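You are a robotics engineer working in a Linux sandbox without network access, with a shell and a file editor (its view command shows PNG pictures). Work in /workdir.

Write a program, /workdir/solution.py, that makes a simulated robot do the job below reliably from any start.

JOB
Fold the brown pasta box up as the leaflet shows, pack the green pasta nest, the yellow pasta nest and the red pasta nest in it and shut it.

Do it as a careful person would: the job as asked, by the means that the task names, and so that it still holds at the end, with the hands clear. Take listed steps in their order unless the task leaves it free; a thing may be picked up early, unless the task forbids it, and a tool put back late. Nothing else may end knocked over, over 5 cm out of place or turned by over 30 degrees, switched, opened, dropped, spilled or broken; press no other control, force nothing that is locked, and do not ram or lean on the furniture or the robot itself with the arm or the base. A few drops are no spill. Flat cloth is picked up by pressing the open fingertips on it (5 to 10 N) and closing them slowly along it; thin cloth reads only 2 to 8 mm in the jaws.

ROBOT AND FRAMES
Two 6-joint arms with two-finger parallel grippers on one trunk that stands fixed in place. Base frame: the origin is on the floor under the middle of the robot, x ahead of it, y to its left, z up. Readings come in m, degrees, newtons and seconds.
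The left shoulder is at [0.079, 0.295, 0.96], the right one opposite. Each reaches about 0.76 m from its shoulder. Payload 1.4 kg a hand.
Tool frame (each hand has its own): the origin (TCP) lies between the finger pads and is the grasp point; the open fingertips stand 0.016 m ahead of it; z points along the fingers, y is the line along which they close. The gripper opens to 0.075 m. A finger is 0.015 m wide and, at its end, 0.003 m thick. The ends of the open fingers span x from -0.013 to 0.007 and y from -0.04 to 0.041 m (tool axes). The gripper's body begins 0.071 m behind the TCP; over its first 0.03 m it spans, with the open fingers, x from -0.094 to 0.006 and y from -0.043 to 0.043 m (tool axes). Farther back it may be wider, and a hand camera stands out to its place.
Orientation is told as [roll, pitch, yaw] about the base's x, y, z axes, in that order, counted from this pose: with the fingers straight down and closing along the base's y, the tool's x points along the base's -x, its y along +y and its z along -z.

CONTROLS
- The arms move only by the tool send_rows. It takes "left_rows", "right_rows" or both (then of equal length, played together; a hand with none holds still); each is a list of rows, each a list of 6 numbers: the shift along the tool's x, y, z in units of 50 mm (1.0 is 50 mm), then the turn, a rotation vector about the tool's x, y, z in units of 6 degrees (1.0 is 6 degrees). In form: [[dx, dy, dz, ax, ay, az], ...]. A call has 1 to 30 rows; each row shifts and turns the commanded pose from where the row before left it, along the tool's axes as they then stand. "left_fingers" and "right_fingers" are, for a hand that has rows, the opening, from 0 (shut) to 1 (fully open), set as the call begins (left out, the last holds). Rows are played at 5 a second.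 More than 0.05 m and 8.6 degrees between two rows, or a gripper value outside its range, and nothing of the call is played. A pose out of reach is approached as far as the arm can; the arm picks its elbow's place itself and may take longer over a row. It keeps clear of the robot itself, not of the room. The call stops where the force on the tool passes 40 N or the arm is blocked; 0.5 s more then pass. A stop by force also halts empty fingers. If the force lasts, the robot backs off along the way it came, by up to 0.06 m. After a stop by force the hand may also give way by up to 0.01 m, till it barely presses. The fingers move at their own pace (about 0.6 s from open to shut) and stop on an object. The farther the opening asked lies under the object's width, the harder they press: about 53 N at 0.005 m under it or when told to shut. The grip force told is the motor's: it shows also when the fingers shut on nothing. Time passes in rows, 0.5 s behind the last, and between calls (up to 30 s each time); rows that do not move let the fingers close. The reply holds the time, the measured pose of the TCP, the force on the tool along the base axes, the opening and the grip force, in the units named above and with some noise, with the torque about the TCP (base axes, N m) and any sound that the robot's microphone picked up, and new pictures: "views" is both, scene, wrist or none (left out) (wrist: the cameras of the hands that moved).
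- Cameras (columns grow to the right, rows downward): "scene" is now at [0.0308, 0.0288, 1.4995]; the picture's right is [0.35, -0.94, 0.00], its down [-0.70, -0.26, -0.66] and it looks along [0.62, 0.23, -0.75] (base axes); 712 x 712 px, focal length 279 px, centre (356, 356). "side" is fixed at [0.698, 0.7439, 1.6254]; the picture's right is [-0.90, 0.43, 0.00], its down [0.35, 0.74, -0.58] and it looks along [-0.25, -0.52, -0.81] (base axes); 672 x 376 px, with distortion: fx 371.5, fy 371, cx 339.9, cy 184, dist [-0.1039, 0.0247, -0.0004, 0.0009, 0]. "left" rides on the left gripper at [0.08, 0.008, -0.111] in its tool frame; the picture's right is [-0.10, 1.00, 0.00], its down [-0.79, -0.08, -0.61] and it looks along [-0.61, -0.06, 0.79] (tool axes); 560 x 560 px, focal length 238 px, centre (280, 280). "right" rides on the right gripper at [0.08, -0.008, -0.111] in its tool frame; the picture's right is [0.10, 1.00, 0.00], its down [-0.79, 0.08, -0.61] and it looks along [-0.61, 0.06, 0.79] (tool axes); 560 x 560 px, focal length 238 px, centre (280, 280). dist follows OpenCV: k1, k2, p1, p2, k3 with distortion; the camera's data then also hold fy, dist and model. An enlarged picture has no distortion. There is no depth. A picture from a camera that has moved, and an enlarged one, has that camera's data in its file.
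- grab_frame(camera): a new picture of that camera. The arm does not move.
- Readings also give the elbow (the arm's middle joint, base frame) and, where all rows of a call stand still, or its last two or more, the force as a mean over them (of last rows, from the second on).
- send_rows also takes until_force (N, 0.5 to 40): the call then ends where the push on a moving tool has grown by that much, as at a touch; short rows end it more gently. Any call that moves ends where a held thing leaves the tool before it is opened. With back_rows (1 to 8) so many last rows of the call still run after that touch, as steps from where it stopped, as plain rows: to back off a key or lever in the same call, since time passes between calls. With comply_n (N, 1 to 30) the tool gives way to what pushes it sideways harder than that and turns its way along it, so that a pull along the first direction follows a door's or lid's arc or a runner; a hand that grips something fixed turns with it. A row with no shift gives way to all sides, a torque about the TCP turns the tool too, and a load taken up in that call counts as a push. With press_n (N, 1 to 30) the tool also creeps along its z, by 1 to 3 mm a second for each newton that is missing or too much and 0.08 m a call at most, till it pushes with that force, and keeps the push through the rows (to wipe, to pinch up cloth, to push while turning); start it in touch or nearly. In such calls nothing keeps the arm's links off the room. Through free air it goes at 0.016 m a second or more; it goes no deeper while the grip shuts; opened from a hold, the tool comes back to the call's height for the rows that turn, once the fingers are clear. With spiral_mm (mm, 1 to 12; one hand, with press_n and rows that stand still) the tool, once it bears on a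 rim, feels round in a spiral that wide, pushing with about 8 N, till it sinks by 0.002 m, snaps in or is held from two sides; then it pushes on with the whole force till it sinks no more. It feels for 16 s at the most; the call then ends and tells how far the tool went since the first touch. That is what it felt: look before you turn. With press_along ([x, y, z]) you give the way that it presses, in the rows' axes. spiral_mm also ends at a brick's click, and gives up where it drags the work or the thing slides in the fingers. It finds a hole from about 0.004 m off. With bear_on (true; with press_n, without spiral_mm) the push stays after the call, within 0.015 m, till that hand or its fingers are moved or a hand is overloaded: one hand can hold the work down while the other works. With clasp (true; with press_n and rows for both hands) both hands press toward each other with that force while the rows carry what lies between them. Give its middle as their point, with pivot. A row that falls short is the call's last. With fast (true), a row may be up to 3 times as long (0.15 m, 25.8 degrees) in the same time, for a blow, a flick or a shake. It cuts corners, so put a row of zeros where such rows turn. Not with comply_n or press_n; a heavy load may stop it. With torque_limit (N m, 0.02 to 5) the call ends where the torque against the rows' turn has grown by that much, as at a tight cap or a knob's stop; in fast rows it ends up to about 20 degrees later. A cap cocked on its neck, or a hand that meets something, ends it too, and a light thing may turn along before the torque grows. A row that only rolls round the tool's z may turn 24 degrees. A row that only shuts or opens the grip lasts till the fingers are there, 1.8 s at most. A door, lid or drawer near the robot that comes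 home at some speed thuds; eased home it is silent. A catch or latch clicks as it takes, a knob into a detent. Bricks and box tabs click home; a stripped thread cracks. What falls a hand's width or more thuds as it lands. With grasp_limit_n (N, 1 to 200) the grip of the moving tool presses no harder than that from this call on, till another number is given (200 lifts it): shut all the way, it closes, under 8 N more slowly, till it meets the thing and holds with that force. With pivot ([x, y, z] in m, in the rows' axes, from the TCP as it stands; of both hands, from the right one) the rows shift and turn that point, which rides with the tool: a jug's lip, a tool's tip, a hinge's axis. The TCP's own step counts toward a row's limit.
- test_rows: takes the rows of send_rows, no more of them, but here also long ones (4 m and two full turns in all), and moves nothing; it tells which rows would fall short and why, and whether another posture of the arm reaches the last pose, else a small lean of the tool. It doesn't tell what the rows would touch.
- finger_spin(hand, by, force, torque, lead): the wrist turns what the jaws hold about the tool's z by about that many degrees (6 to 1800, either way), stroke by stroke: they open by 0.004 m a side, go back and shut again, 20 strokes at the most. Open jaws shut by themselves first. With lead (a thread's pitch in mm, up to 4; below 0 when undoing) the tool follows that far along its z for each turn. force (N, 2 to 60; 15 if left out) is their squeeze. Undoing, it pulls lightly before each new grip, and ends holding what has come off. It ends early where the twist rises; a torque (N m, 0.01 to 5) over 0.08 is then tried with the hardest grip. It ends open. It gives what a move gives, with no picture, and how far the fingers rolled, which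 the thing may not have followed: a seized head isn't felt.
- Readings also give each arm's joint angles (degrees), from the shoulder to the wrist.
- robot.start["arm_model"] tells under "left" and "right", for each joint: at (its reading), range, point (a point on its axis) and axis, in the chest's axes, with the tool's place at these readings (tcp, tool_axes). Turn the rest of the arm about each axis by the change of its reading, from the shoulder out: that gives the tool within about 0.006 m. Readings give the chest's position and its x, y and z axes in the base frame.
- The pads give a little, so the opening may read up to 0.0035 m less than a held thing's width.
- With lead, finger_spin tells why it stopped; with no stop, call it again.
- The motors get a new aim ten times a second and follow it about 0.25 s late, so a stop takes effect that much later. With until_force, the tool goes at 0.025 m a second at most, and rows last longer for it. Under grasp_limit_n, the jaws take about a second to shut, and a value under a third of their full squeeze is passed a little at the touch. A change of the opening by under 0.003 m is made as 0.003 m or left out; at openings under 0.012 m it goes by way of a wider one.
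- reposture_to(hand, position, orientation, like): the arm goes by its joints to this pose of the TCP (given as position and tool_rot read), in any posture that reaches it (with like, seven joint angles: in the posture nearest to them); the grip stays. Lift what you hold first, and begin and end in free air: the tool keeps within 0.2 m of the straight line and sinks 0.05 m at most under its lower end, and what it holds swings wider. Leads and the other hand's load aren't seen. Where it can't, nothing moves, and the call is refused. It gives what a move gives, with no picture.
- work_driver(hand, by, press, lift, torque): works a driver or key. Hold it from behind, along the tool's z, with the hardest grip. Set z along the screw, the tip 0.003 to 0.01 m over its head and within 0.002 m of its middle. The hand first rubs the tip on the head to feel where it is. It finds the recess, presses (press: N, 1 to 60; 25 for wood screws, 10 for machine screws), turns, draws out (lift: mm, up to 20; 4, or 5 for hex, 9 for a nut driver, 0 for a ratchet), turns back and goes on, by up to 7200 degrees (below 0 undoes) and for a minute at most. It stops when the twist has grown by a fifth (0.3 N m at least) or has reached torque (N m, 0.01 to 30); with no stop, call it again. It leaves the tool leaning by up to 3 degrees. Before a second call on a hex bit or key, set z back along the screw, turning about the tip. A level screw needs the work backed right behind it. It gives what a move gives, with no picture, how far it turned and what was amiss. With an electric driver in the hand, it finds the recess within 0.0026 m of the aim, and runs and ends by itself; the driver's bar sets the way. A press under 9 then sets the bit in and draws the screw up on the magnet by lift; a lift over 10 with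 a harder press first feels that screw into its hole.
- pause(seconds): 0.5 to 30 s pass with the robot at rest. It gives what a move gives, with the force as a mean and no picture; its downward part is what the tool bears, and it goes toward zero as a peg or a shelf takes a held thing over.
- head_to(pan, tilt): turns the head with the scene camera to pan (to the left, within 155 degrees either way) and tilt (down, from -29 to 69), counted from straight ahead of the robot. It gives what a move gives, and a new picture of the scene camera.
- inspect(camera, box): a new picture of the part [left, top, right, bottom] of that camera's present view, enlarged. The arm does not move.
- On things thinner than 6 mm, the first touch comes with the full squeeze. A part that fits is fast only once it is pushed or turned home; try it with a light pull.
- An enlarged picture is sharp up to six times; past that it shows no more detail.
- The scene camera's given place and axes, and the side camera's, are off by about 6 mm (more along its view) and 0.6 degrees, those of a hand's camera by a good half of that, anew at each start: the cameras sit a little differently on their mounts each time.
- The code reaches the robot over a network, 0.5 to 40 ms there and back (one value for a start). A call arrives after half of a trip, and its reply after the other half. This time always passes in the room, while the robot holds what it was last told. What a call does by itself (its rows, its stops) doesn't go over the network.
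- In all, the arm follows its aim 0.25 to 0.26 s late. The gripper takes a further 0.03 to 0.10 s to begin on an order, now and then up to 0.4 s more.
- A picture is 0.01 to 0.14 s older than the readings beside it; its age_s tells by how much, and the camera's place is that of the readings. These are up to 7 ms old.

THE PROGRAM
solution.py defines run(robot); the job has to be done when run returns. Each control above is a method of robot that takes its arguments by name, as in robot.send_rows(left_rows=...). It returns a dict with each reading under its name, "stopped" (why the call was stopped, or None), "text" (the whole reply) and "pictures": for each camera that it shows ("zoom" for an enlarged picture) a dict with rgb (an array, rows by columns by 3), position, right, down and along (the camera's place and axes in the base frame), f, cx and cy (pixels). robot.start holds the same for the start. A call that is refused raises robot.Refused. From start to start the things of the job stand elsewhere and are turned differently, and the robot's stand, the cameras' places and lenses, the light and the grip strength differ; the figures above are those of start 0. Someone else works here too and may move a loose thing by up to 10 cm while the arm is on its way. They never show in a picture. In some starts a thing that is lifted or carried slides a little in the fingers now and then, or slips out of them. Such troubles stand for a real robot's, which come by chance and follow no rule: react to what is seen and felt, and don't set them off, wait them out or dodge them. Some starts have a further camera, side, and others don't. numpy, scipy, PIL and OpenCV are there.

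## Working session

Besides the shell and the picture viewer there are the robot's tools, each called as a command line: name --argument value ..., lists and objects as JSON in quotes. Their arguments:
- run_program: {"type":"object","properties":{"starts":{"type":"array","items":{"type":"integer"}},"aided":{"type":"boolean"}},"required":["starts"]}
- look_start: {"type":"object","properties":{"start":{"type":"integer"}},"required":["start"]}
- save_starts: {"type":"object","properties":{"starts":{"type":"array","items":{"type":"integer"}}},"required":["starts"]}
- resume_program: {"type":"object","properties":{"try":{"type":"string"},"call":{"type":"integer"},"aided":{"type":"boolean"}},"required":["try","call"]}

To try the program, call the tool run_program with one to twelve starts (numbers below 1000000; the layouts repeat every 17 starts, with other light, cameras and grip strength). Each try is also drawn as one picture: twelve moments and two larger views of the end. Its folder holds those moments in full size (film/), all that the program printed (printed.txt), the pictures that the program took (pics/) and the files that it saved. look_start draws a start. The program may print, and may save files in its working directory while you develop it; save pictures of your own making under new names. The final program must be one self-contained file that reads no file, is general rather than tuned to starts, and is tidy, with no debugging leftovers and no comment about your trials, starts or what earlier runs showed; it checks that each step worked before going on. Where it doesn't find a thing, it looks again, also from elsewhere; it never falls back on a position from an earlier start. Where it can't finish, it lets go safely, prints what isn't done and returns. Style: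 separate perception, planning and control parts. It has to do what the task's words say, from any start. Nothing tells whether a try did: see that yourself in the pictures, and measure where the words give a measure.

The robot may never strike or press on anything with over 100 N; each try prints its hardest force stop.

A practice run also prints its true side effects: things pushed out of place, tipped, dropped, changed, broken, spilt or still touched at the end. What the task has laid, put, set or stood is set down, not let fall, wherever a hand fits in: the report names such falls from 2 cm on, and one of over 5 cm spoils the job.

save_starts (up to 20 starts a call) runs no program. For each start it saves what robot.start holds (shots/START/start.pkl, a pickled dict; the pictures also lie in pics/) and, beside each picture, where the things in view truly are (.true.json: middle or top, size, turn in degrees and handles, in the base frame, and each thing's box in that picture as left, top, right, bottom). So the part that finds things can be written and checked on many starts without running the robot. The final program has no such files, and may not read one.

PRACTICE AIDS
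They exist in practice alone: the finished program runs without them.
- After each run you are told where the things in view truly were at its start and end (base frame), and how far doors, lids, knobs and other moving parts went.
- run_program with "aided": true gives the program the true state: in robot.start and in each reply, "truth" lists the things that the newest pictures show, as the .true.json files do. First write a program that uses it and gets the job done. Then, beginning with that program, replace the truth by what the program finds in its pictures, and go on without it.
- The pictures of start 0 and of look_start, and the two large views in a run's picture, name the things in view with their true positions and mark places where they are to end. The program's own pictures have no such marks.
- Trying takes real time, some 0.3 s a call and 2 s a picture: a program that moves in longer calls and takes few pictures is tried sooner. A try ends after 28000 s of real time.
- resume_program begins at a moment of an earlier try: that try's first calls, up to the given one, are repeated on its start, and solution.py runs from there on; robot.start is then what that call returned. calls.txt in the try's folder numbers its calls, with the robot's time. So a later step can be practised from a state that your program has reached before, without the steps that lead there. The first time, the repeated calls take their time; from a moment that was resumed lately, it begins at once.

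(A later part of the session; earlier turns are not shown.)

```bash
cd /workdir && cat src/a_math.py src/b_shapes.py
```

```text
"""Folds a pasta box from its flat blank, packs three pasta nests in it and shuts it.

Lengths are in mm, angles in degrees (joint angles in radians) and forces in N.
"""
import itertools

import cv2
import numpy as np
from scipy.ndimage import gaussian_filter1d
from scipy.optimize import least_squares
from scipy.spatial.distance import cdist
from scipy.spatial.transform import Rotation

HANDS = ('left', 'right')
X, Y, Z = np.eye(3)


class Trouble(Exception):
    """A step of the job can't be done."""


# ======================================================================================
# Geometry
# ======================================================================================

def sind(angle):
    return np.sin(np.radians(angle))


def cosd(angle):
    return np.cos(np.radians(angle))


def unit(v):
    v = np.asarray(v, float)
    return v / (np.linalg.norm(v, axis=-1, keepdims=True) + 1e-12)


def dot(a, b):
    return (a * b).sum(-1)


def turn(axis, degrees):
    """Rotation matrices about one axis."""
    x, y, z = unit(axis)
    k = np.array([[0, -z, y], [z, 0, -x], [-y, x, 0]])
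    a = np.radians(degrees)[..., None, None]
    return np.eye(3) + np.sin(a) * k + (1 - np.cos(a)) * (k @ k)


def rotate(rotation, v):
    return (rotation @ np.asarray(v, float)[..., None])[..., 0]


def pose(position=(0, 0, 0), rotation=np.eye(3)):
    position = np.asarray(position, float)
    out = np.zeros(np.broadcast_shapes(position.shape[:-1], rotation.shape[:-2]) + (4, 4))
    out[..., :3, :3], out[..., :3, 3], out[..., 3, 3] = rotation, position, 1
    return out


def inverse(frame):
    back = np.swapaxes(frame[..., :3, :3], -1, -2)
    return pose(-rotate(back, frame[..., :3, 3]), back)


def place(frame, points):
    """Points (n, 3), or one point, carried by each of the frames."""
    points = np.asarray(points, float)
    if points.ndim == 1:
        return rotate(frame[..., :3, :3], points) + frame[..., :3, 3]
    return points @ np.swapaxes(frame[..., :3, :3], -1, -2) + frame[..., None, :3, 3]


def swing(point, axis, degrees):
    """The motion of turning about a line."""
    rotation = turn(axis, degrees)
    return pose(point - rotate(rotation, point), rotation)


def twist(v):
    """The pose for a shift and a rotation vector (radians)."""
    return pose(v[:3], Rotation.from_rotvec(v[3:6]).as_matrix())


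def untwist(frame):
    return np.concatenate([frame[..., :3, 3], Rotation.from_matrix(frame[..., :3, :3]).as_rotvec()], -1)


def between(a, b, share):
    step = untwist(inverse(a) @ b)
    return a @ twist(step * share)


def resample(wanted, given, rows):
    return np.stack([np.interp(wanted, given, column) for column in np.transpose(rows)], -1)


def nearest_rotation(matrix):
    u, _, v = np.linalg.svd(matrix)
    return u @ v


def angle_about(axis, a, b):
    """Signed angle (radians) from a to b, seen along the axis."""
    return np.arctan2(dot(np.cross(a, b), axis), dot(a, b) - dot(a, axis) * dot(b, axis))


def pointing(z, x):
    """The rotation whose z axis is z and whose x axis is as near to x as it can be."""
    z = unit(z)
    x = unit(x - z * dot(z, np.asarray(x, float))[..., None])
    return np.stack([x, np.cross(z, x), z], -1)


def held_at(point, rotation, spot):
    """The tool pose that has its spot (tool frame) at the point."""
    return pose(point - rotate(rotation, spot), rotation)


# ======================================================================================
# Model of the box
# ======================================================================================
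# The box's frame has its origin under the middle of the base, +y toward the lid and +z up.

CARD = 2.6
WALL = 48.0


class Block:
    """A convex outline (anticlockwise), drawn out from one height to another, at a pose."""

    def __init__(self, frame, outline, low, high):
        self.frame, self.outline, self.low, self.high = frame, np.array(outline, float), low, high
        along = unit(np.roll(self.outline, -1, 0) - self.outline)
        self.normals = along[:, ::-1] * [1, -1]

    def distance(self, points):
        local = (points - self.frame[:3, 3]) @ self.frame[:3, :3]
        across = (local[..., :2] @ self.normals.T - dot(self.outline, self.normals)).max(-1)
        upward = np.maximum(self.low - local[..., 2], local[..., 2] - self.high)
        return np.hypot(np.maximum(across, 0), np.maximum(upward, 0)) + np.minimum(np.maximum(across, upward), 0)

    def hides(self, eye, points):
        """Which of the points the block hides from the eye."""
        eye = place(inverse(self.frame), eye)
        rays = place(inverse(self.frame), points) - eye
        normals = np.vstack([np.c_[self.normals, np.zeros(len(self.normals))], Z, -Z])
        room = np.r_[dot(self.outline, self.normals), self.high, -self.low] - normals @ eye
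        rate = rays @ normals.T
        share = room / np.where(np.abs(rate) < 1e-9, 1e-9, rate)
        enter = np.where(rate < 0, share, 0).max(1)
        return np.maximum(enter, 0) < np.minimum(np.where(rate >= 0, share, 1).min(1), 1)


def rectangle(left, right, near, far):
    return [(left, near), (right, near), (right, far), (left, far)]


class Panel:
    """A panel of the flat blank: what it hangs on, its crease, the way it sticks out and its outline."""

    def __init__(self, parent, crease, outward, outline):
        self.parent, self.outline = parent, np.array(outline, float)
        self.crease, self.outward = np.array([*crease, CARD / 2]), np.array([*outward, 0.0])
        self.axis = np.cross(self.outward, Z)
        self.length = ((self.outline - crease) @ outward).max()

    def mirrored(self):
        flip = np.array([-1, 1])
        return Panel(self.parent.replace('right', 'left'), self.crease[:2] * flip, self.outward[:2] * flip,
                     self.outline[::-1] * flip)


def _panels():
    right = {
        'right side': Panel('base', (91.5, 0), (1, 0), rectangle(91.5, 139.5, -73.6, 73.6)),
        'right front ear': Panel('right side', (116, -73.2), (0, -1), [
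            (94.5, -73.2), (94.5, -133.5), (127.5, -133.5), (137.5, -113.5), (137.5, -73.2)]),
        'right back ear': Panel('right side', (116, 73.2), (0, 1), [
            (94.5, 73.2), (137.5, 73.2), (137.5, 109.6), (127.5, 129.6), (94.5, 129.6)]),
        'right wing': Panel('lid', (87, 196.5), (1, 0), [
            (87, 131.5), (97, 136), (103, 140), (115, 156), (126.3, 176), (126.3, 247.5), (87, 262)])}
    return {
        'base': Panel(None, (0, 0), (0, 1), rectangle(-91.5, 91.5, -76.5, 76.5)),
        'front wall': Panel('base', (0, -76.5), (0, -1), rectangle(-92.3, 92.3, -124.5, -76.5)),
        'wall top': Panel('front wall', (0, -124.5), (0, -1), rectangle(-88.3, 88.3, -131.1, -124.5)),
        'inner wall': Panel('wall top', (0, -131.1), (0, -1), [(-85.6, -178), (85.6, -178), (88.3, -131.1), (-88.3, -131.1)]),
        'back wall': Panel('base', (0, 76.5), (0, 1), rectangle(-91.5, 91.5, 76.5, 124.7)),
        'lid': Panel('back wall', (0, 124.7), (0, 1), rectangle(-87, 87, 124.7, 267.7)),
        'flap': Panel('lid', (0, 267.7), (0, 1), [(-81.4, 267.7), (81.4, 267.7), (69.7, 308.5), (-69.7, 308.5)]),
        **right, **{name.replace('right', 'left'): panel.mirrored() for name, panel in right.items()}}


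PANELS = _panels()


class Box:
    """Where the box is and how far each of its creases is folded."""

    def __init__(self, frame, angles=None):
        self.frame = frame
        self.angles = {name: 0.0 for name in PANELS} | (angles or {})

    def folded(self, angles):
        return Box(self.frame, self.angles | angles)

    def at(self, frame):
        return Box(frame, self.angles)

    def panel(self, name):
        """What carries a panel's points from the flat blank to their place in the room."""
        panel = PANELS[name]
        if panel.parent is None:
            return self.frame
        return self.panel(panel.parent) @ swing(panel.crease, panel.axis, self.angles[name])

    def blocks(self):
        return {name: Block(self.panel(name), panel.outline, 0, CARD) for name, panel in PANELS.items()}


# ======================================================================================
# Shape of the robot
# ======================================================================================

PLATFORM = Block(np.eye(4), rectangle(-72, 160, -415, 415), 820, 900)
TIP = 16.0


def _balls(first, last, count, radius):
    return np.c_[np.linspace(first, last, count), np.full(count, radius)]


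def _finger():
    """Balls (x, y, z, radius) that fill a finger whose pad lies at y = 0."""
    rows = []
    for z in (14.7, 11, 7, 2, -4, -10, -17, -24, -32, -40, -48):
        radius = np.interp(z, [-45, -8, 16], [11, 2.8, 1.25])
        back = np.interp(z, [-42, -34, -22, 7, 16], [-94, -65, -45, -13, -4])
        count = int((6 - back - 2 * radius) / max(5, 1.6 * radius)) + 2
        rows.append(_balls((back + radius, radius, z), (6 - radius, radius, z), count, radius))
    return np.vstack(rows)


FINGER = _finger()
PALM = np.vstack([_balls((x, -29, -70), (x, 29, -70), 4, 15) for x in np.linspace(-80, -8, 5)]
                 + [_balls((-44, 0, -105), (-44, 0, -150), 3, 34), _balls((0, 0, -115), (60, 0, -115), 5, 9),
                    [(82, 0, -113, 25)]])


def hand_balls(gap):
    """Balls that fill the gripper, in the tool's frame."""
    finger = FINGER + [0, gap / 2, 0, 0]
    return np.vstack([finger, finger * [1, -1, 1, 1], PALM])


def rough_hand(gap):
    """A few balls round the gripper, in the tool's frame."""
    half = np.array([(0, 2, 8, 9), (-9, 3, -8, 15), (-17, 6, -32, 23), (-58, 9, -48, 24)]) + [0, gap / 2, 0, 0]
    half = np.vstack([half, (-70, 20, -70, 30), (-18, 20, -70, 30)])
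    return np.vstack([half, half * [1, -1, 1, 1], (-44, 0, -108, 35), (-44, 0, -145, 35), (15, 0, -115, 14), (45, 0, -115, 14),
                      (82, 0, -113, 25)])


def carry(frames, balls):
    centres = place(frames, balls[:, :3])
    return np.concatenate([centres, np.broadcast_to(balls[:, 3:], centres.shape[:-1] + (1,))], -1)


def clearance(balls, blocks):
    """The least distance from the balls (..., n, 4) to any of the blocks."""
    return np.min([(block.distance(balls[..., :3]) - balls[..., 3]).min(-1) for block in blocks], 0)


def apart(a, b):
    """The least distance from the balls a (..., n, 4) to the balls b (k, 4)."""
    distances = cdist(a[..., :3].reshape(-1, 3), b[:, :3]) - b[:, 3]
    return (distances.min(1).reshape(a.shape[:-1]) - a[..., 3]).min(-1)
```

```bash
cd /workdir && cat src/c_arm.py src/e_plan.py src/f_rig.py
```

```text
# ======================================================================================
# Model of an arm
# ======================================================================================

class Chain:
    """The six joints of an arm, as the robot describes them."""

    USED = [0, 1, 3, 4, 5, 6]

    def __init__(self, start, hand):
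        model = start['arm_model'][hand]
        chest = np.array(start['chest position']) * 1000
        self.home = np.radians(model['at'])[self.USED]
        self.low, self.high = np.radians(model['range'])[self.USED].T
        self.points = np.array(model['point'])[self.USED] * 1000 + chest
        self.axes = unit(np.array(model['axis'])[self.USED])
        self.tool = pose(np.array(model['tcp']) * 1000 + chest, nearest_rotation(np.array(model['tool_axes']).T))
        self.wrist = self.points[5] + self.axes[5] * dot(self.points[4] - self.points[5], self.axes[5])

    def links(self, q):
        """How each link has moved from its home pose: (..., 6, 4, 4)."""
        moved, out = np.eye(4), []
        for i in range(6):
            moved = moved @ swing(self.points[i], self.axes[i], np.degrees(q[..., i] - self.home[i]))
            out.append(moved)
        return np.stack(out, -3)

    def forward(self, q):
        return self.links(q)[..., 5, :, :] @ self.tool

    def joints(self, q):
        """A point on each joint's axis, and that axis."""
        links = self.links(q)
        return rotate(links[..., :3, :3], self.points) + links[..., :3, 3], rotate(links[..., :3, :3], self.axes)

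    def balls(self, q):
        """Balls that fill the upper arm, the forearm and the wrist."""
        p, links = self.points, self.links(q)
        outward = unit(p[4] - self.wrist)
        parts = {1: _balls(p[1] + 90 * unit(p[2] - p[1]), p[2], 4, 55), 2: _balls(p[2] + 45 * Z, p[3], 7, 44),
                 3: np.vstack([_balls(p[3], p[3] + 30 * outward, 2, 42), _balls(self.wrist, self.wrist + 62 * outward, 3, 38)])}
        return np.concatenate([carry(links[..., link, :, :], balls) for link, balls in parts.items()], -2)

    def torques(self, q, point, force):
        """The joint torques (N m) that make the tool push with a force at a point."""
        points, axes = self.joints(q)
        return dot(axes, np.cross(point[..., None, :] - points, np.asarray(force)[..., None, :])) / 1000

    def solve(self, tool):
        """Joint angles for tool poses. Beyond reach the elbow comes out past straight."""
        p, a = self.points, self.axes
        moved = tool @ inverse(self.tool)
        normal = a[1]
        wrist = place(moved, self.wrist) - p[0]
        outward = np.cross(normal, Z)
        d0 = angle_about(a[0], outward * np.sign(outward @ (self.wrist - p[0])), wrist)
        back = turn(a[0], -np.degrees(d0))
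        wrist, rest = rotate(back, wrist) + p[0], back @ moved[..., :3, :3]
        aim = rotate(rest, a[5])
        d4 = (np.arcsin(np.clip(aim @ normal, -1, 1)) - np.arcsin(a[5] @ normal)) * np.sign(np.cross(a[4], a[5]) @ normal)
        tilt = turn(a[4], np.degrees(d4))
        pitch = angle_about(normal, rotate(tilt, a[5]), aim)
        lean = turn(normal, np.degrees(pitch))
        d5 = angle_about(a[5], a[4], rotate(np.swapaxes(lean @ tilt, -1, -2) @ rest, a[4]))
        span = wrist - rotate(lean, self.wrist - p[3]) - p[1]
        upper, fore = p[2] - p[1], p[3] - p[2]
        cosine = (dot(span, span) - upper @ upper - fore @ fore) / (2 * np.sqrt((upper @ upper) * (fore @ fore)))
        bend = np.arccos(np.clip(cosine, -1, 1)) - 3 * np.maximum(cosine - 1, 0)
        bent = angle_about(normal, upper, fore)
        d2 = np.sign(bent) * bend - bent
        d1 = angle_about(normal, upper + rotate(turn(normal, np.degrees(d2)), fore), span)
        q = self.home + np.stack([d0, d1, d2, pitch - d1 - d2, d4, d5], -1)
        middle = (self.low + self.high) / 2
        return (q - middle + np.pi) % (2 * np.pi) - np.pi + middle

    def margin(self, q):
        """Degrees left to the nearest joint's end, or to a stretched elbow."""
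        low = np.maximum(self.low, np.radians([-180, -180, 20, -180, -180, -180]))
        return np.degrees(np.minimum(q - low, self.high - q).min(-1))


class Arm:
    """An arm with what is known of how its true pose differs from its readings."""

    STIFFNESS = np.array([310, 300, 300, 20, 18, 12.0])
    REST = np.radians([-50, -30, 108, 74, 90, 0])
    FRICTION = np.array([1.0, 1.5, 1.5, 0.12, 0.1, 0.1])
    GIVE = np.array([1.5, 1.1, 1.0, 7.5, 5.4, 10.0]) / 1000

    def __init__(self, start, hand):
        self.hand = hand
        self.chain = Chain(start, hand)
        self.offsets, self.shift, self.mount = np.zeros(6), np.zeros(3), np.zeros(6)
        self.camera = inverse(self.read_pose(start)) @ camera_pose(start['pictures'][hand])
        self.camera[:3, 3] = 80, 7.5 if hand == 'left' else -7.5, -111

    def read_pose(self, reply):
        rotation = Rotation.from_euler('xyz', reply[self.hand + '_tool_rot'], degrees=True).as_matrix()
        return pose(np.array(reply[self.hand + '_position']) * 1000, rotation * [-1, 1, -1])

    def read_joints(self, reply):
        return self.chain.solve(self.read_pose(reply))

    def sag(self, q):
        """How far the hand's weight bends the wrist beyond what the motors read."""
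        return self.GIVE * self.chain.torques(q, place(self.chain.forward(q), (-40, 0, -110)), (0, 0, -9.0)) * (np.arange(6) > 2)

    def true_joints(self, q, aim=None):
        """The joints' true angles at readings q, with the motors aiming at aim."""
        torque = 0 if aim is None else self.STIFFNESS * (aim - q)
        return q + self.offsets + self.sag(q) - self.GIVE * torque

    def tool(self, q):
        return pose(self.shift) @ self.chain.forward(q)

    def solve(self, tool):
        return self.chain.solve(pose(-self.shift) @ tool)

    def outline(self, q, gap):
        """Balls round the arm and its hand."""
        return np.concatenate([self.chain.balls(q) + [*self.shift, 0], carry(self.tool(q), rough_hand(gap))], -2)

    def aim(self, q, force=(0, 0, 0), spot=(0, 0, 0)):
        """What to tell the motors, so that the joints truly stand at q while the tool's spot pushes with the force."""
        tool = self.chain.forward(q)
        torque = self.chain.torques(q, tool[..., :3, 3] + rotate(tool[..., :3, :3], spot), force)
        return q - self.offsets - self.sag(q) + torque * (1 / self.STIFFNESS + self.GIVE)

    def push(self, q, aim, spot):
        """The force with which the tool's spot pushes, as the motors' lag shows it."""
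        levers = self.chain.torques(q, place(self.chain.forward(q), spot), np.eye(3)).T
        return np.linalg.lstsq(levers / self.FRICTION[:, None], self.STIFFNESS * (aim - q) / self.FRICTION, rcond=None)[0]


def camera_pose(picture):
    return pose(np.array(picture['position']) * 1000, nearest_rotation(np.c_[picture['right'], picture['down'], picture['along']]))


# ======================================================================================
# Planning: ways for the hands
# ======================================================================================

class Stroke:
    """A way for one hand: its tool poses, and the force that a spot of it exerts at each."""

    def __init__(self, arm, tools, spot, forces, gap, cost=0.0):
        self.arm, self.hand, self.tools, self.spot, self.gap, self.cost = arm, arm.hand, tools, spot, gap, cost
        self.forces = np.broadcast_to(forces, tools.shape[:-2] + (3,))
        self.joints = arm.solve(tools)
        self.points = place(tools, spot)

    def aims(self, load=1.0, shift=(0, 0, 0)):
        return self.arm.aim(self.arm.solve(pose(shift) @ self.tools), self.forces * load, self.spot)

    def outline(self):
        """Balls round the arm and the hand, both where they are and where the motors aim."""
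        some = np.unique(np.linspace(0, len(self.tools) - 1, 5).round().astype(int))
        balls = self.arm.outline(np.vstack([self.joints[some], self.aims()[some]]), self.gap).reshape(-1, 4)
        return balls[np.unique((balls / 14).round(), axis=0, return_index=True)[1]]


class Choices:
    """Many ways to do the same thing: tools (m, n, 4, 4), spots (m, 3), forces (m, n, 3), dislike (m).

    The box is in the given shapes along the way, and the fingers may touch the named panels.
    """

    def __init__(self, tools, spots, forces, gap, dislike, boxes, touched=()):
        self.tools, self.gap, self.boxes, self.touched = tools, gap, boxes, touched
        self.spots = np.broadcast_to(spots, (len(tools), 3))
        self.forces = np.broadcast_to(forces, tools.shape[:2] + (3,))
        self.dislike = np.broadcast_to(dislike, len(tools))


def shortfall(have, least, ample):
    """Nothing where there is ample room, 1 at the least that will do, and endless below that."""
    return np.where(have < least, np.inf, np.maximum((ample - have) / (ample - least), 0) ** 2)


class Planner:
    """Picks, from the ways to do a thing, those that the arms reach with room to spare."""

    def __init__(self, arms, table):
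        self.arms, self.table, self.things = arms, table, []

    def room(self, arm, q, gap):
        """How near the arm comes to the platform or a thing, and all but its fingers to the table."""
        balls = arm.outline(q, gap)
        palm = carry(arm.tool(q), PALM)
        return np.minimum(clearance(balls, [PLATFORM] + self.things), (palm[..., 2] - palm[..., 3]).min(-1) - self.table + 10)

    def box_room(self, tools, gap, box, touched=()):
        """How near the hand comes to the box, but for its fingers and the panels that they are to touch."""
        blocks = box.blocks()
        fingers = carry(tools, hand_balls(gap)[:-len(PALM)])
        room = [clearance(fingers, [block]) + (14 if name in touched else 0) for name, block in blocks.items()]
        return np.minimum(np.min(room, 0), clearance(carry(tools, PALM), blocks.values()) - 3)

    def strokes(self, choices, hand, most=1, beside=None):
        """The best of the choices for a hand, best first, clear of the balls beside."""
        arm, gap = self.arms[hand], choices.gap
        some = np.unique(np.linspace(0, choices.tools.shape[1] - 1, 7).round().astype(int))
        q = arm.solve(choices.tools[:, some])
        cost = choices.dislike + shortfall(arm.chain.margin(q).min(1), 4, 16)
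        cost[np.abs(np.diff(q, axis=1)).max((1, 2), initial=0) > 2] = np.inf
        order = np.argsort(cost)[:np.isfinite(cost).sum()]
        found, size = [], 170 // len(some)
        for first in range(0, len(order), size):
            batch = order[first:first + size]
            limit = sorted(found)[most - 1][0] if len(found) >= most else np.inf
            if cost[batch[0]] >= limit:
                break
            aims = arm.aim(q[batch], choices.forces[batch][:, some], choices.spots[batch][:, None])
            told = arm.outline(aims, gap)
            room = np.minimum(self.room(arm, q[batch], gap), clearance(told, [PLATFORM]))
            total = cost[batch] + shortfall(arm.chain.margin(aims).min(1), 1, 6) + shortfall(room.min(1), 12, 30)
            if beside is not None:
                total += shortfall(np.minimum(apart(arm.outline(q[batch], gap), beside), apart(told, beside) + 6).min(1), 10, 32)
            for step in some:
                left = total < limit
                if left.any():
                    room = self.box_room(choices.tools[batch[left], step], gap, choices.boxes[step], choices.touched)
                    total[left] += shortfall(room, 1.5, 7) / 2
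            found += [(c, i) for c, i in zip(total, batch) if c < limit]
        return [Stroke(arm, choices.tools[i], choices.spots[i], choices.forces[i], gap, c) for c, i in sorted(found)[:most]]

    def single(self, choices, hands=HANDS, beside=None):
        return min((s for hand in hands for s in self.strokes(choices, hand, 1, beside)), key=lambda s: s.cost, default=None)

    def pair(self, holds, works, hands=HANDS):
        """The best strokes for one hand to hold while the other does the works, one after the other."""
        best, plan = np.inf, None
        for hand in hands:
            options = []
            for work in works:
                options.append(self.strokes(work, hand, 24))
                if not options[-1]:
                    break
            if not all(options):
                continue
            for rank in (0, 5, 13, 23):
                seeds = [strokes[min(rank, len(strokes) - 1)] for strokes in options]
                if sum(seed.cost for seed in seeds) >= best - 0.3:
                    break
                hold = self.single(holds, [other(hand)], np.vstack([seed.outline() for seed in seeds]))
                if hold is not None and hold.cost + sum(seed.cost for seed in seeds) < best:
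                    best, plan = hold.cost + sum(seed.cost for seed in seeds), [hold] + seeds
        return plan

    def fits(self, box):
        """Whether the box has room on the table."""
        corners = np.vstack([place(box.panel(name), np.c_[panel.outline, np.zeros(len(panel.outline))]) for name, panel in PANELS.items()])
        return self.free(corners, place(box.frame, np.c_[PANELS['base'].outline, np.zeros(4)]))

    def placing(self, box, ways, good=1.6, turns=(0,)):
        """A place for the box at which the hands can do a step well, and their strokes there."""
        ahead, aside, turned = grid(range(-160, 161, 40), range(-160, 161, 40), turns)
        efforts = np.hypot(ahead, aside) / 200 + np.abs(turned) / 40
        efforts[efforts > 0] += 0.7
        best, found = np.inf, None
        for i in np.argsort(efforts):
            if efforts[i] + good >= best:
                break
            moved = box.at(pose((ahead[i], aside[i], 0)) @ box.frame @ pose(rotation=turn(Z, turned[i])))
            plan = self.pair(*ways(moved)) if efforts[i] == 0 or self.fits(moved) else None
            if plan and efforts[i] + sum(stroke.cost for stroke in plan) < best:
                best, found = efforts[i] + sum(stroke.cost for stroke in plan), (moved, plan)
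        return found

    def route(self, hand, start, goal, gap, box, beside, wide=18):
        """Joint angles that lead from start to goal, clear of everything and of the balls beside."""
        arm = self.arms[hand]

        def room(q):
            tools = arm.tool(q)
            fingers = carry(tools, hand_balls(gap))
            return np.min([self.room(arm, q, gap) - 6, self.box_room(tools, gap, box), apart(arm.outline(q, gap), beside) - 8,
                           (fingers[..., 2] - fingers[..., 3]).min(-1) - self.table, 4 * arm.chain.margin(q)], 0)

        def clear(a, b):
            count = int(np.abs(b - a).max() / 0.04) + 3
            q = np.linspace(a, b, count)
            tips = place(arm.tool(q), (0, 0, TIP))
            need = np.min([least + wide / 60 * np.linalg.norm(tips - end, axis=1) for end, least in ends], 0)
            return np.all(room(q) >= np.minimum(need, wide))

        def raised(q, by):
            return arm.solve(pose(by) @ arm.tool(q))

        ends = [(place(arm.tool(q), (0, 0, TIP)), min(room(q[None])[0], 10) - 2) for q in (start, goal)]
        if clear(start, goal):
            return np.array([start, goal])
        random = np.random.default_rng(0)
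        trees = [[[start]], [[goal]]]
        for attempt in range(120):
            side = attempt % 2
            stem = trees[side][-1 if attempt < 8 else random.integers(len(trees[side]))]
            if attempt < 6:
                q = raised(stem[-1], 40 * Z)
            elif attempt < 8:
                q = np.r_[stem[-1][0], arm.REST[1:]]
            elif random.random() < 0.5:
                q = raised(stem[-1], random.normal(0, 35, 3) + 40 * Z - 30 * arm.tool(stem[-1])[:3, 2])
            else:
                q = stem[-1] + random.uniform(0.2, 1) * (arm.REST - stem[-1]) * (random.random(6) < 0.7)
            if clear(stem[-1], q):
                trees[side].append(stem + [q])
                for branch in sorted(trees[1 - side], key=lambda b: len(b) + np.abs(b[-1] - q).max())[:5]:
                    if clear(q, branch[-1]):
                        way = stem + [q] + branch[::-1]
                        return np.array(way[::-1] if side else way)
        return self.route(hand, start, goal, gap, box, beside, wide / 2) if wide > 5 else None


def other(hand):
    return HANDS[1 - HANDS.index(hand)]


# ======================================================================================
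# Planning: ways to hold and fold card
# ======================================================================================

CORNERS = np.array([(x, y, TIP) for x in (6, -4) for y in (2.5, -2.5)])
KNUCKLES = np.array([(x, y, -12.0) for x in (6, -34) for y in (7, -7)])
DOWN = np.diag([-1.0, 1, -1])
FLAT = ('base', 'back wall', 'lid', 'front wall', 'wall top', 'inner wall')


def grid(*values):
    """Each combination of the values, as one array for each."""
    return [np.array(column, float) for column in zip(*itertools.product(*values))]


def slanted(ahead, lean, tilt, spin):
    """Tool rotations with the fingers down, leant toward ahead, tilted across it and spun from it."""
    across = np.cross(ahead, Z)
    return turn(across, lean) @ turn(ahead, tilt) @ turn(Z, spin) @ pointing(-Z, ahead)


def foremost(rotations, ways):
    """The corner of the shut fingertips that leads in a direction."""
    return CORNERS[np.argmax(rotate(np.swapaxes(rotations, -1, -2), ways) @ CORNERS.T, 1)]


def pressing(boxes, name, points, force):
    """Ways to hold the box still, with the shut fingertips on a panel that lies flat: points (x, y, dislike)."""
    index, lean, heading, spin = grid(range(len(points)), (5, 17, 29, 40), range(-90, 91, 30), range(-135, 136, 45))
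    points = np.array(points, float)[index.astype(int)]
    rotations = turn(Z, heading) @ turn(Y, -lean) @ turn(Z, spin) @ DOWN
    spots = foremost(rotations, -Z)
    tips = place(np.array([box.panel(name) for box in boxes]), np.c_[points[:, :2], np.full(len(points), CARD)])
    tools = held_at(np.swapaxes(tips, 0, 1), rotations[:, None], spots[:, None])
    return Choices(tools, spots, force, 0, points[:, 2] + (lean / 55) ** 2, boxes, FLAT)


def pushing(boxes, name, points, depths, lifts, inward, leans, touched):
    """Ways to fold with the shut fingers against a panel's edge, at points (x, y, dislike) of it.

    The fingertips reach past the edge by depths, and push with lifts across the panel and with inward along it.
    """
    panel = PANELS[name]
    frames = np.array([box.panel(name) for box in boxes])
    outward, across = rotate(frames[:, :3, :3], panel.outward), frames[:, :3, 2]
    ahead = unit(np.cross(rotate(frames[0, :3, :3], panel.axis), Z))
    index, lean, tilt, spin = grid(range(len(points)), list(leans), range(-36, 37, 12), (-90, -60, -20, 20, 60, 90))
    points = np.array(points, float)[index.astype(int)]
    rotations = slanted(ahead, lean, tilt, spin)
    leant = turn(np.cross(ahead, Z), lean)
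    spots = foremost(rotations, rotate(leant, ahead - 0.05 * Z))
    fingers = rotate(leant, -Z)[:, None]
    past = np.where(dot(fingers, across)[..., None] < 0, fingers, -outward) * np.reshape(depths, (-1, 1))
    edges = np.swapaxes(place(frames, np.c_[points[:, :2], np.zeros(len(points))]), 0, 1)
    forces = across * np.reshape(lifts, (-1, 1)) - outward * np.reshape(inward, (-1, 1))
    raised = rotate(rotations, spots - foremost(rotations, -Z))[:, 2]
    dislike = points[:, 2] + np.array([leans[value] for value in lean]) + (tilt / 50) ** 2 + 0.3 * cosd(spin)
    dislike[raised > max(0.7, np.min(depths) / 2)] = np.inf
    return Choices(held_at(edges + past, rotations[:, None], spots[:, None]), spots, forces, 0, dislike, boxes, touched)


def sweeping(boxes, name, point, height, forces, slack):
    """Ways to turn an upright panel, with the shut fingertips low on its outer face.

    Higher up, the fingers may stand out toward the panel by slack at the most.
    """
    frames = np.array([box.panel(name) for box in boxes])
    across = unit(frames[:, :3, 2] * [1, 1, 0])
    turned = np.degrees(np.unwrap(np.arctan2(across[:, 1], across[:, 0])))
    lean, heading, spin, follow = grid((4, 14, 24), range(-180, 180, 40), range(-180, 180, 20), (0, 0.5, 1))
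    spins = spin[:, None] + follow[:, None] * (turned - turned[0])
    rotations = (turn(Z, heading) @ turn(Y, -lean))[:, None] @ turn(Z, spins) @ DOWN
    middle = CORNERS.mean(0)
    ways = rotate(np.swapaxes(rotations, -1, -2), across)
    low = (ways @ (CORNERS - middle).T).max(-1)
    high = (ways @ (KNUCKLES - middle).T).max(-1)
    tips = place(frames, (*point, 0)) - across * np.maximum(low, high)[..., None]
    tips[..., 2] = boxes[0].frame[2, 3] + height + 5 * sind(lean)[:, None]
    dislike = (lean / 45) ** 2 + follow / 8 + shortfall(slack - (high - low).max(1), 0, slack) / 2
    return Choices(held_at(tips, rotations, middle), middle, across * np.reshape(forces, (-1, 1)), 0, dislike, boxes, [name])


def rolling(boxes, name, point, forces, gap):
    """Ways to roll a panel over the top, with the leading fingertip of the open hand on its outer face."""
    frames = np.array([box.panel(name) for box in boxes])
    ahead = boxes[0].frame[:3, 1]
    along, tilt, spin = grid((-20, 0, 20), range(-36, 37, 9), (-90, 90))
    rotations = slanted(ahead, 0 * tilt, tilt, spin)
    spots = foremost(rotations, -Z)
    spots[:, 1] = np.sign(rotations[:, :, 1] @ ahead) * (gap / 2 + 1.25)
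    tips = np.swapaxes(place(frames, np.c_[along, point + 0 * along, -1 + 0 * along]), 0, 1)
    return Choices(held_at(tips, rotations[:, None], spots[:, None]), spots, forces, gap, (tilt / 45) ** 2 + np.abs(along) / 100,
                   boxes, [name, 'wall top'])


def pinching(boxes, name, point, into, tilts, gap):
    """Ways to hold a panel by its faces at a point, with the fingers coming in along into (on the flat blank)."""
    tilt, flip = grid(tilts, (1, -1))
    fingers = rotate(turn(Z, tilt), [*into, 0])
    grips = pose([*point, CARD / 2], pointing(fingers, flip[:, None] * np.cross(fingers, Z)))
    tools = np.array([box.panel(name) for box in boxes]) @ grips[:, None]
    return Choices(tools, np.zeros(3), np.zeros(3), gap, (tilt / 50) ** 2, boxes, [name])


# ======================================================================================
# Control
# ======================================================================================

FAST, STEADY, SLOW = 35.0, 12.0, 4.0
FULL_GAP = 75.0


class Rig:
    """Moves the arms along paths of motor angles and keeps track of what they were told."""

    def __init__(self, robot, start):
        self.robot, self.reply = robot, robot.start
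        self.arms = {hand: Arm(start, hand) for hand in HANDS}
        self.aims = {hand: self.read(hand) for hand in HANDS}

    def read(self, hand):
        return self.arms[hand].read_joints(self.reply)

    def joints(self, hand):
        return self.arms[hand].true_joints(self.read(hand), self.aims[hand])

    def tool(self, hand):
        return self.arms[hand].tool(self.joints(hand))

    def gap(self, hand):
        return self.reply[hand + '_finger_gap'] * 1000

    def push(self, hand, spot):
        return self.arms[hand].push(self.read(hand), self.aims[hand], spot)

    def _rows(self, paths, pace):
        """The hands' aims, in step with each other and about pace mm apart."""
        count = max(len(aims) for aims in paths.values())
        share = np.linspace(0, 1, 4 * count + 21)
        fine, cost = {}, 1e-9
        for hand, aims in paths.items():
            aims = np.vstack([self.aims[hand], aims])
            fine[hand] = resample(share, np.linspace(0, 1, len(aims)), aims)
            tools = self.arms[hand].chain.forward(fine[hand])
            steps = untwist(inverse(tools[:-1]) @ tools[1:])
            cost = np.maximum(cost, np.linalg.norm(steps[:, :3], axis=1) / pace)
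            cost = np.maximum(cost, np.degrees(np.linalg.norm(steps[:, 3:], axis=1)) / min(7.5, 0.5 * pace))
        cost = np.r_[0, np.cumsum(cost)]
        marks = np.linspace(0, cost[-1], int(np.ceil(cost[-1])) + 1)[1:]
        return {hand: resample(marks, cost, aims) for hand, aims in fine.items()}

    def play(self, paths, pace=STEADY, gaps=None, rest=0, **options):
        """Sends each hand in paths along its aims. Tells whether they ran to the end."""
        paths = self._rows({hand: np.atleast_2d(aims) for hand, aims in paths.items()}, pace)
        count = max(len(aims) for aims in paths.values()) + rest
        paths = {hand: aims[np.minimum(np.arange(count), len(aims) - 1)] for hand, aims in paths.items()}
        for first in range(0, count, 30):
            call = dict(options)
            if first + 30 < count:
                call.pop('views', None)
            for hand, aims in paths.items():
                tools = self.arms[hand].chain.forward(np.vstack([self.aims[hand], aims[first:first + 30]]))
                steps = untwist(inverse(tools[:-1]) @ tools[1:])
                call[hand + '_rows'] = (steps / np.r_[[50] * 3, [np.radians(6)] * 3]).tolist()
                if gaps and hand in gaps:
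                    call[hand + '_fingers'] = float(np.clip(gaps[hand] / FULL_GAP, 0, 1))
            self.reply = self.robot.send_rows(**call)
            if self.reply['stopped'] or 'out of reach' in self.reply['text']:
                for hand in (HANDS if self.reply['stopped'] else paths):
                    self.aims[hand] = self.read(hand)
                return False
            for hand, aims in paths.items():
                self.aims[hand] = aims[first:first + 30][-1]
        return True
```

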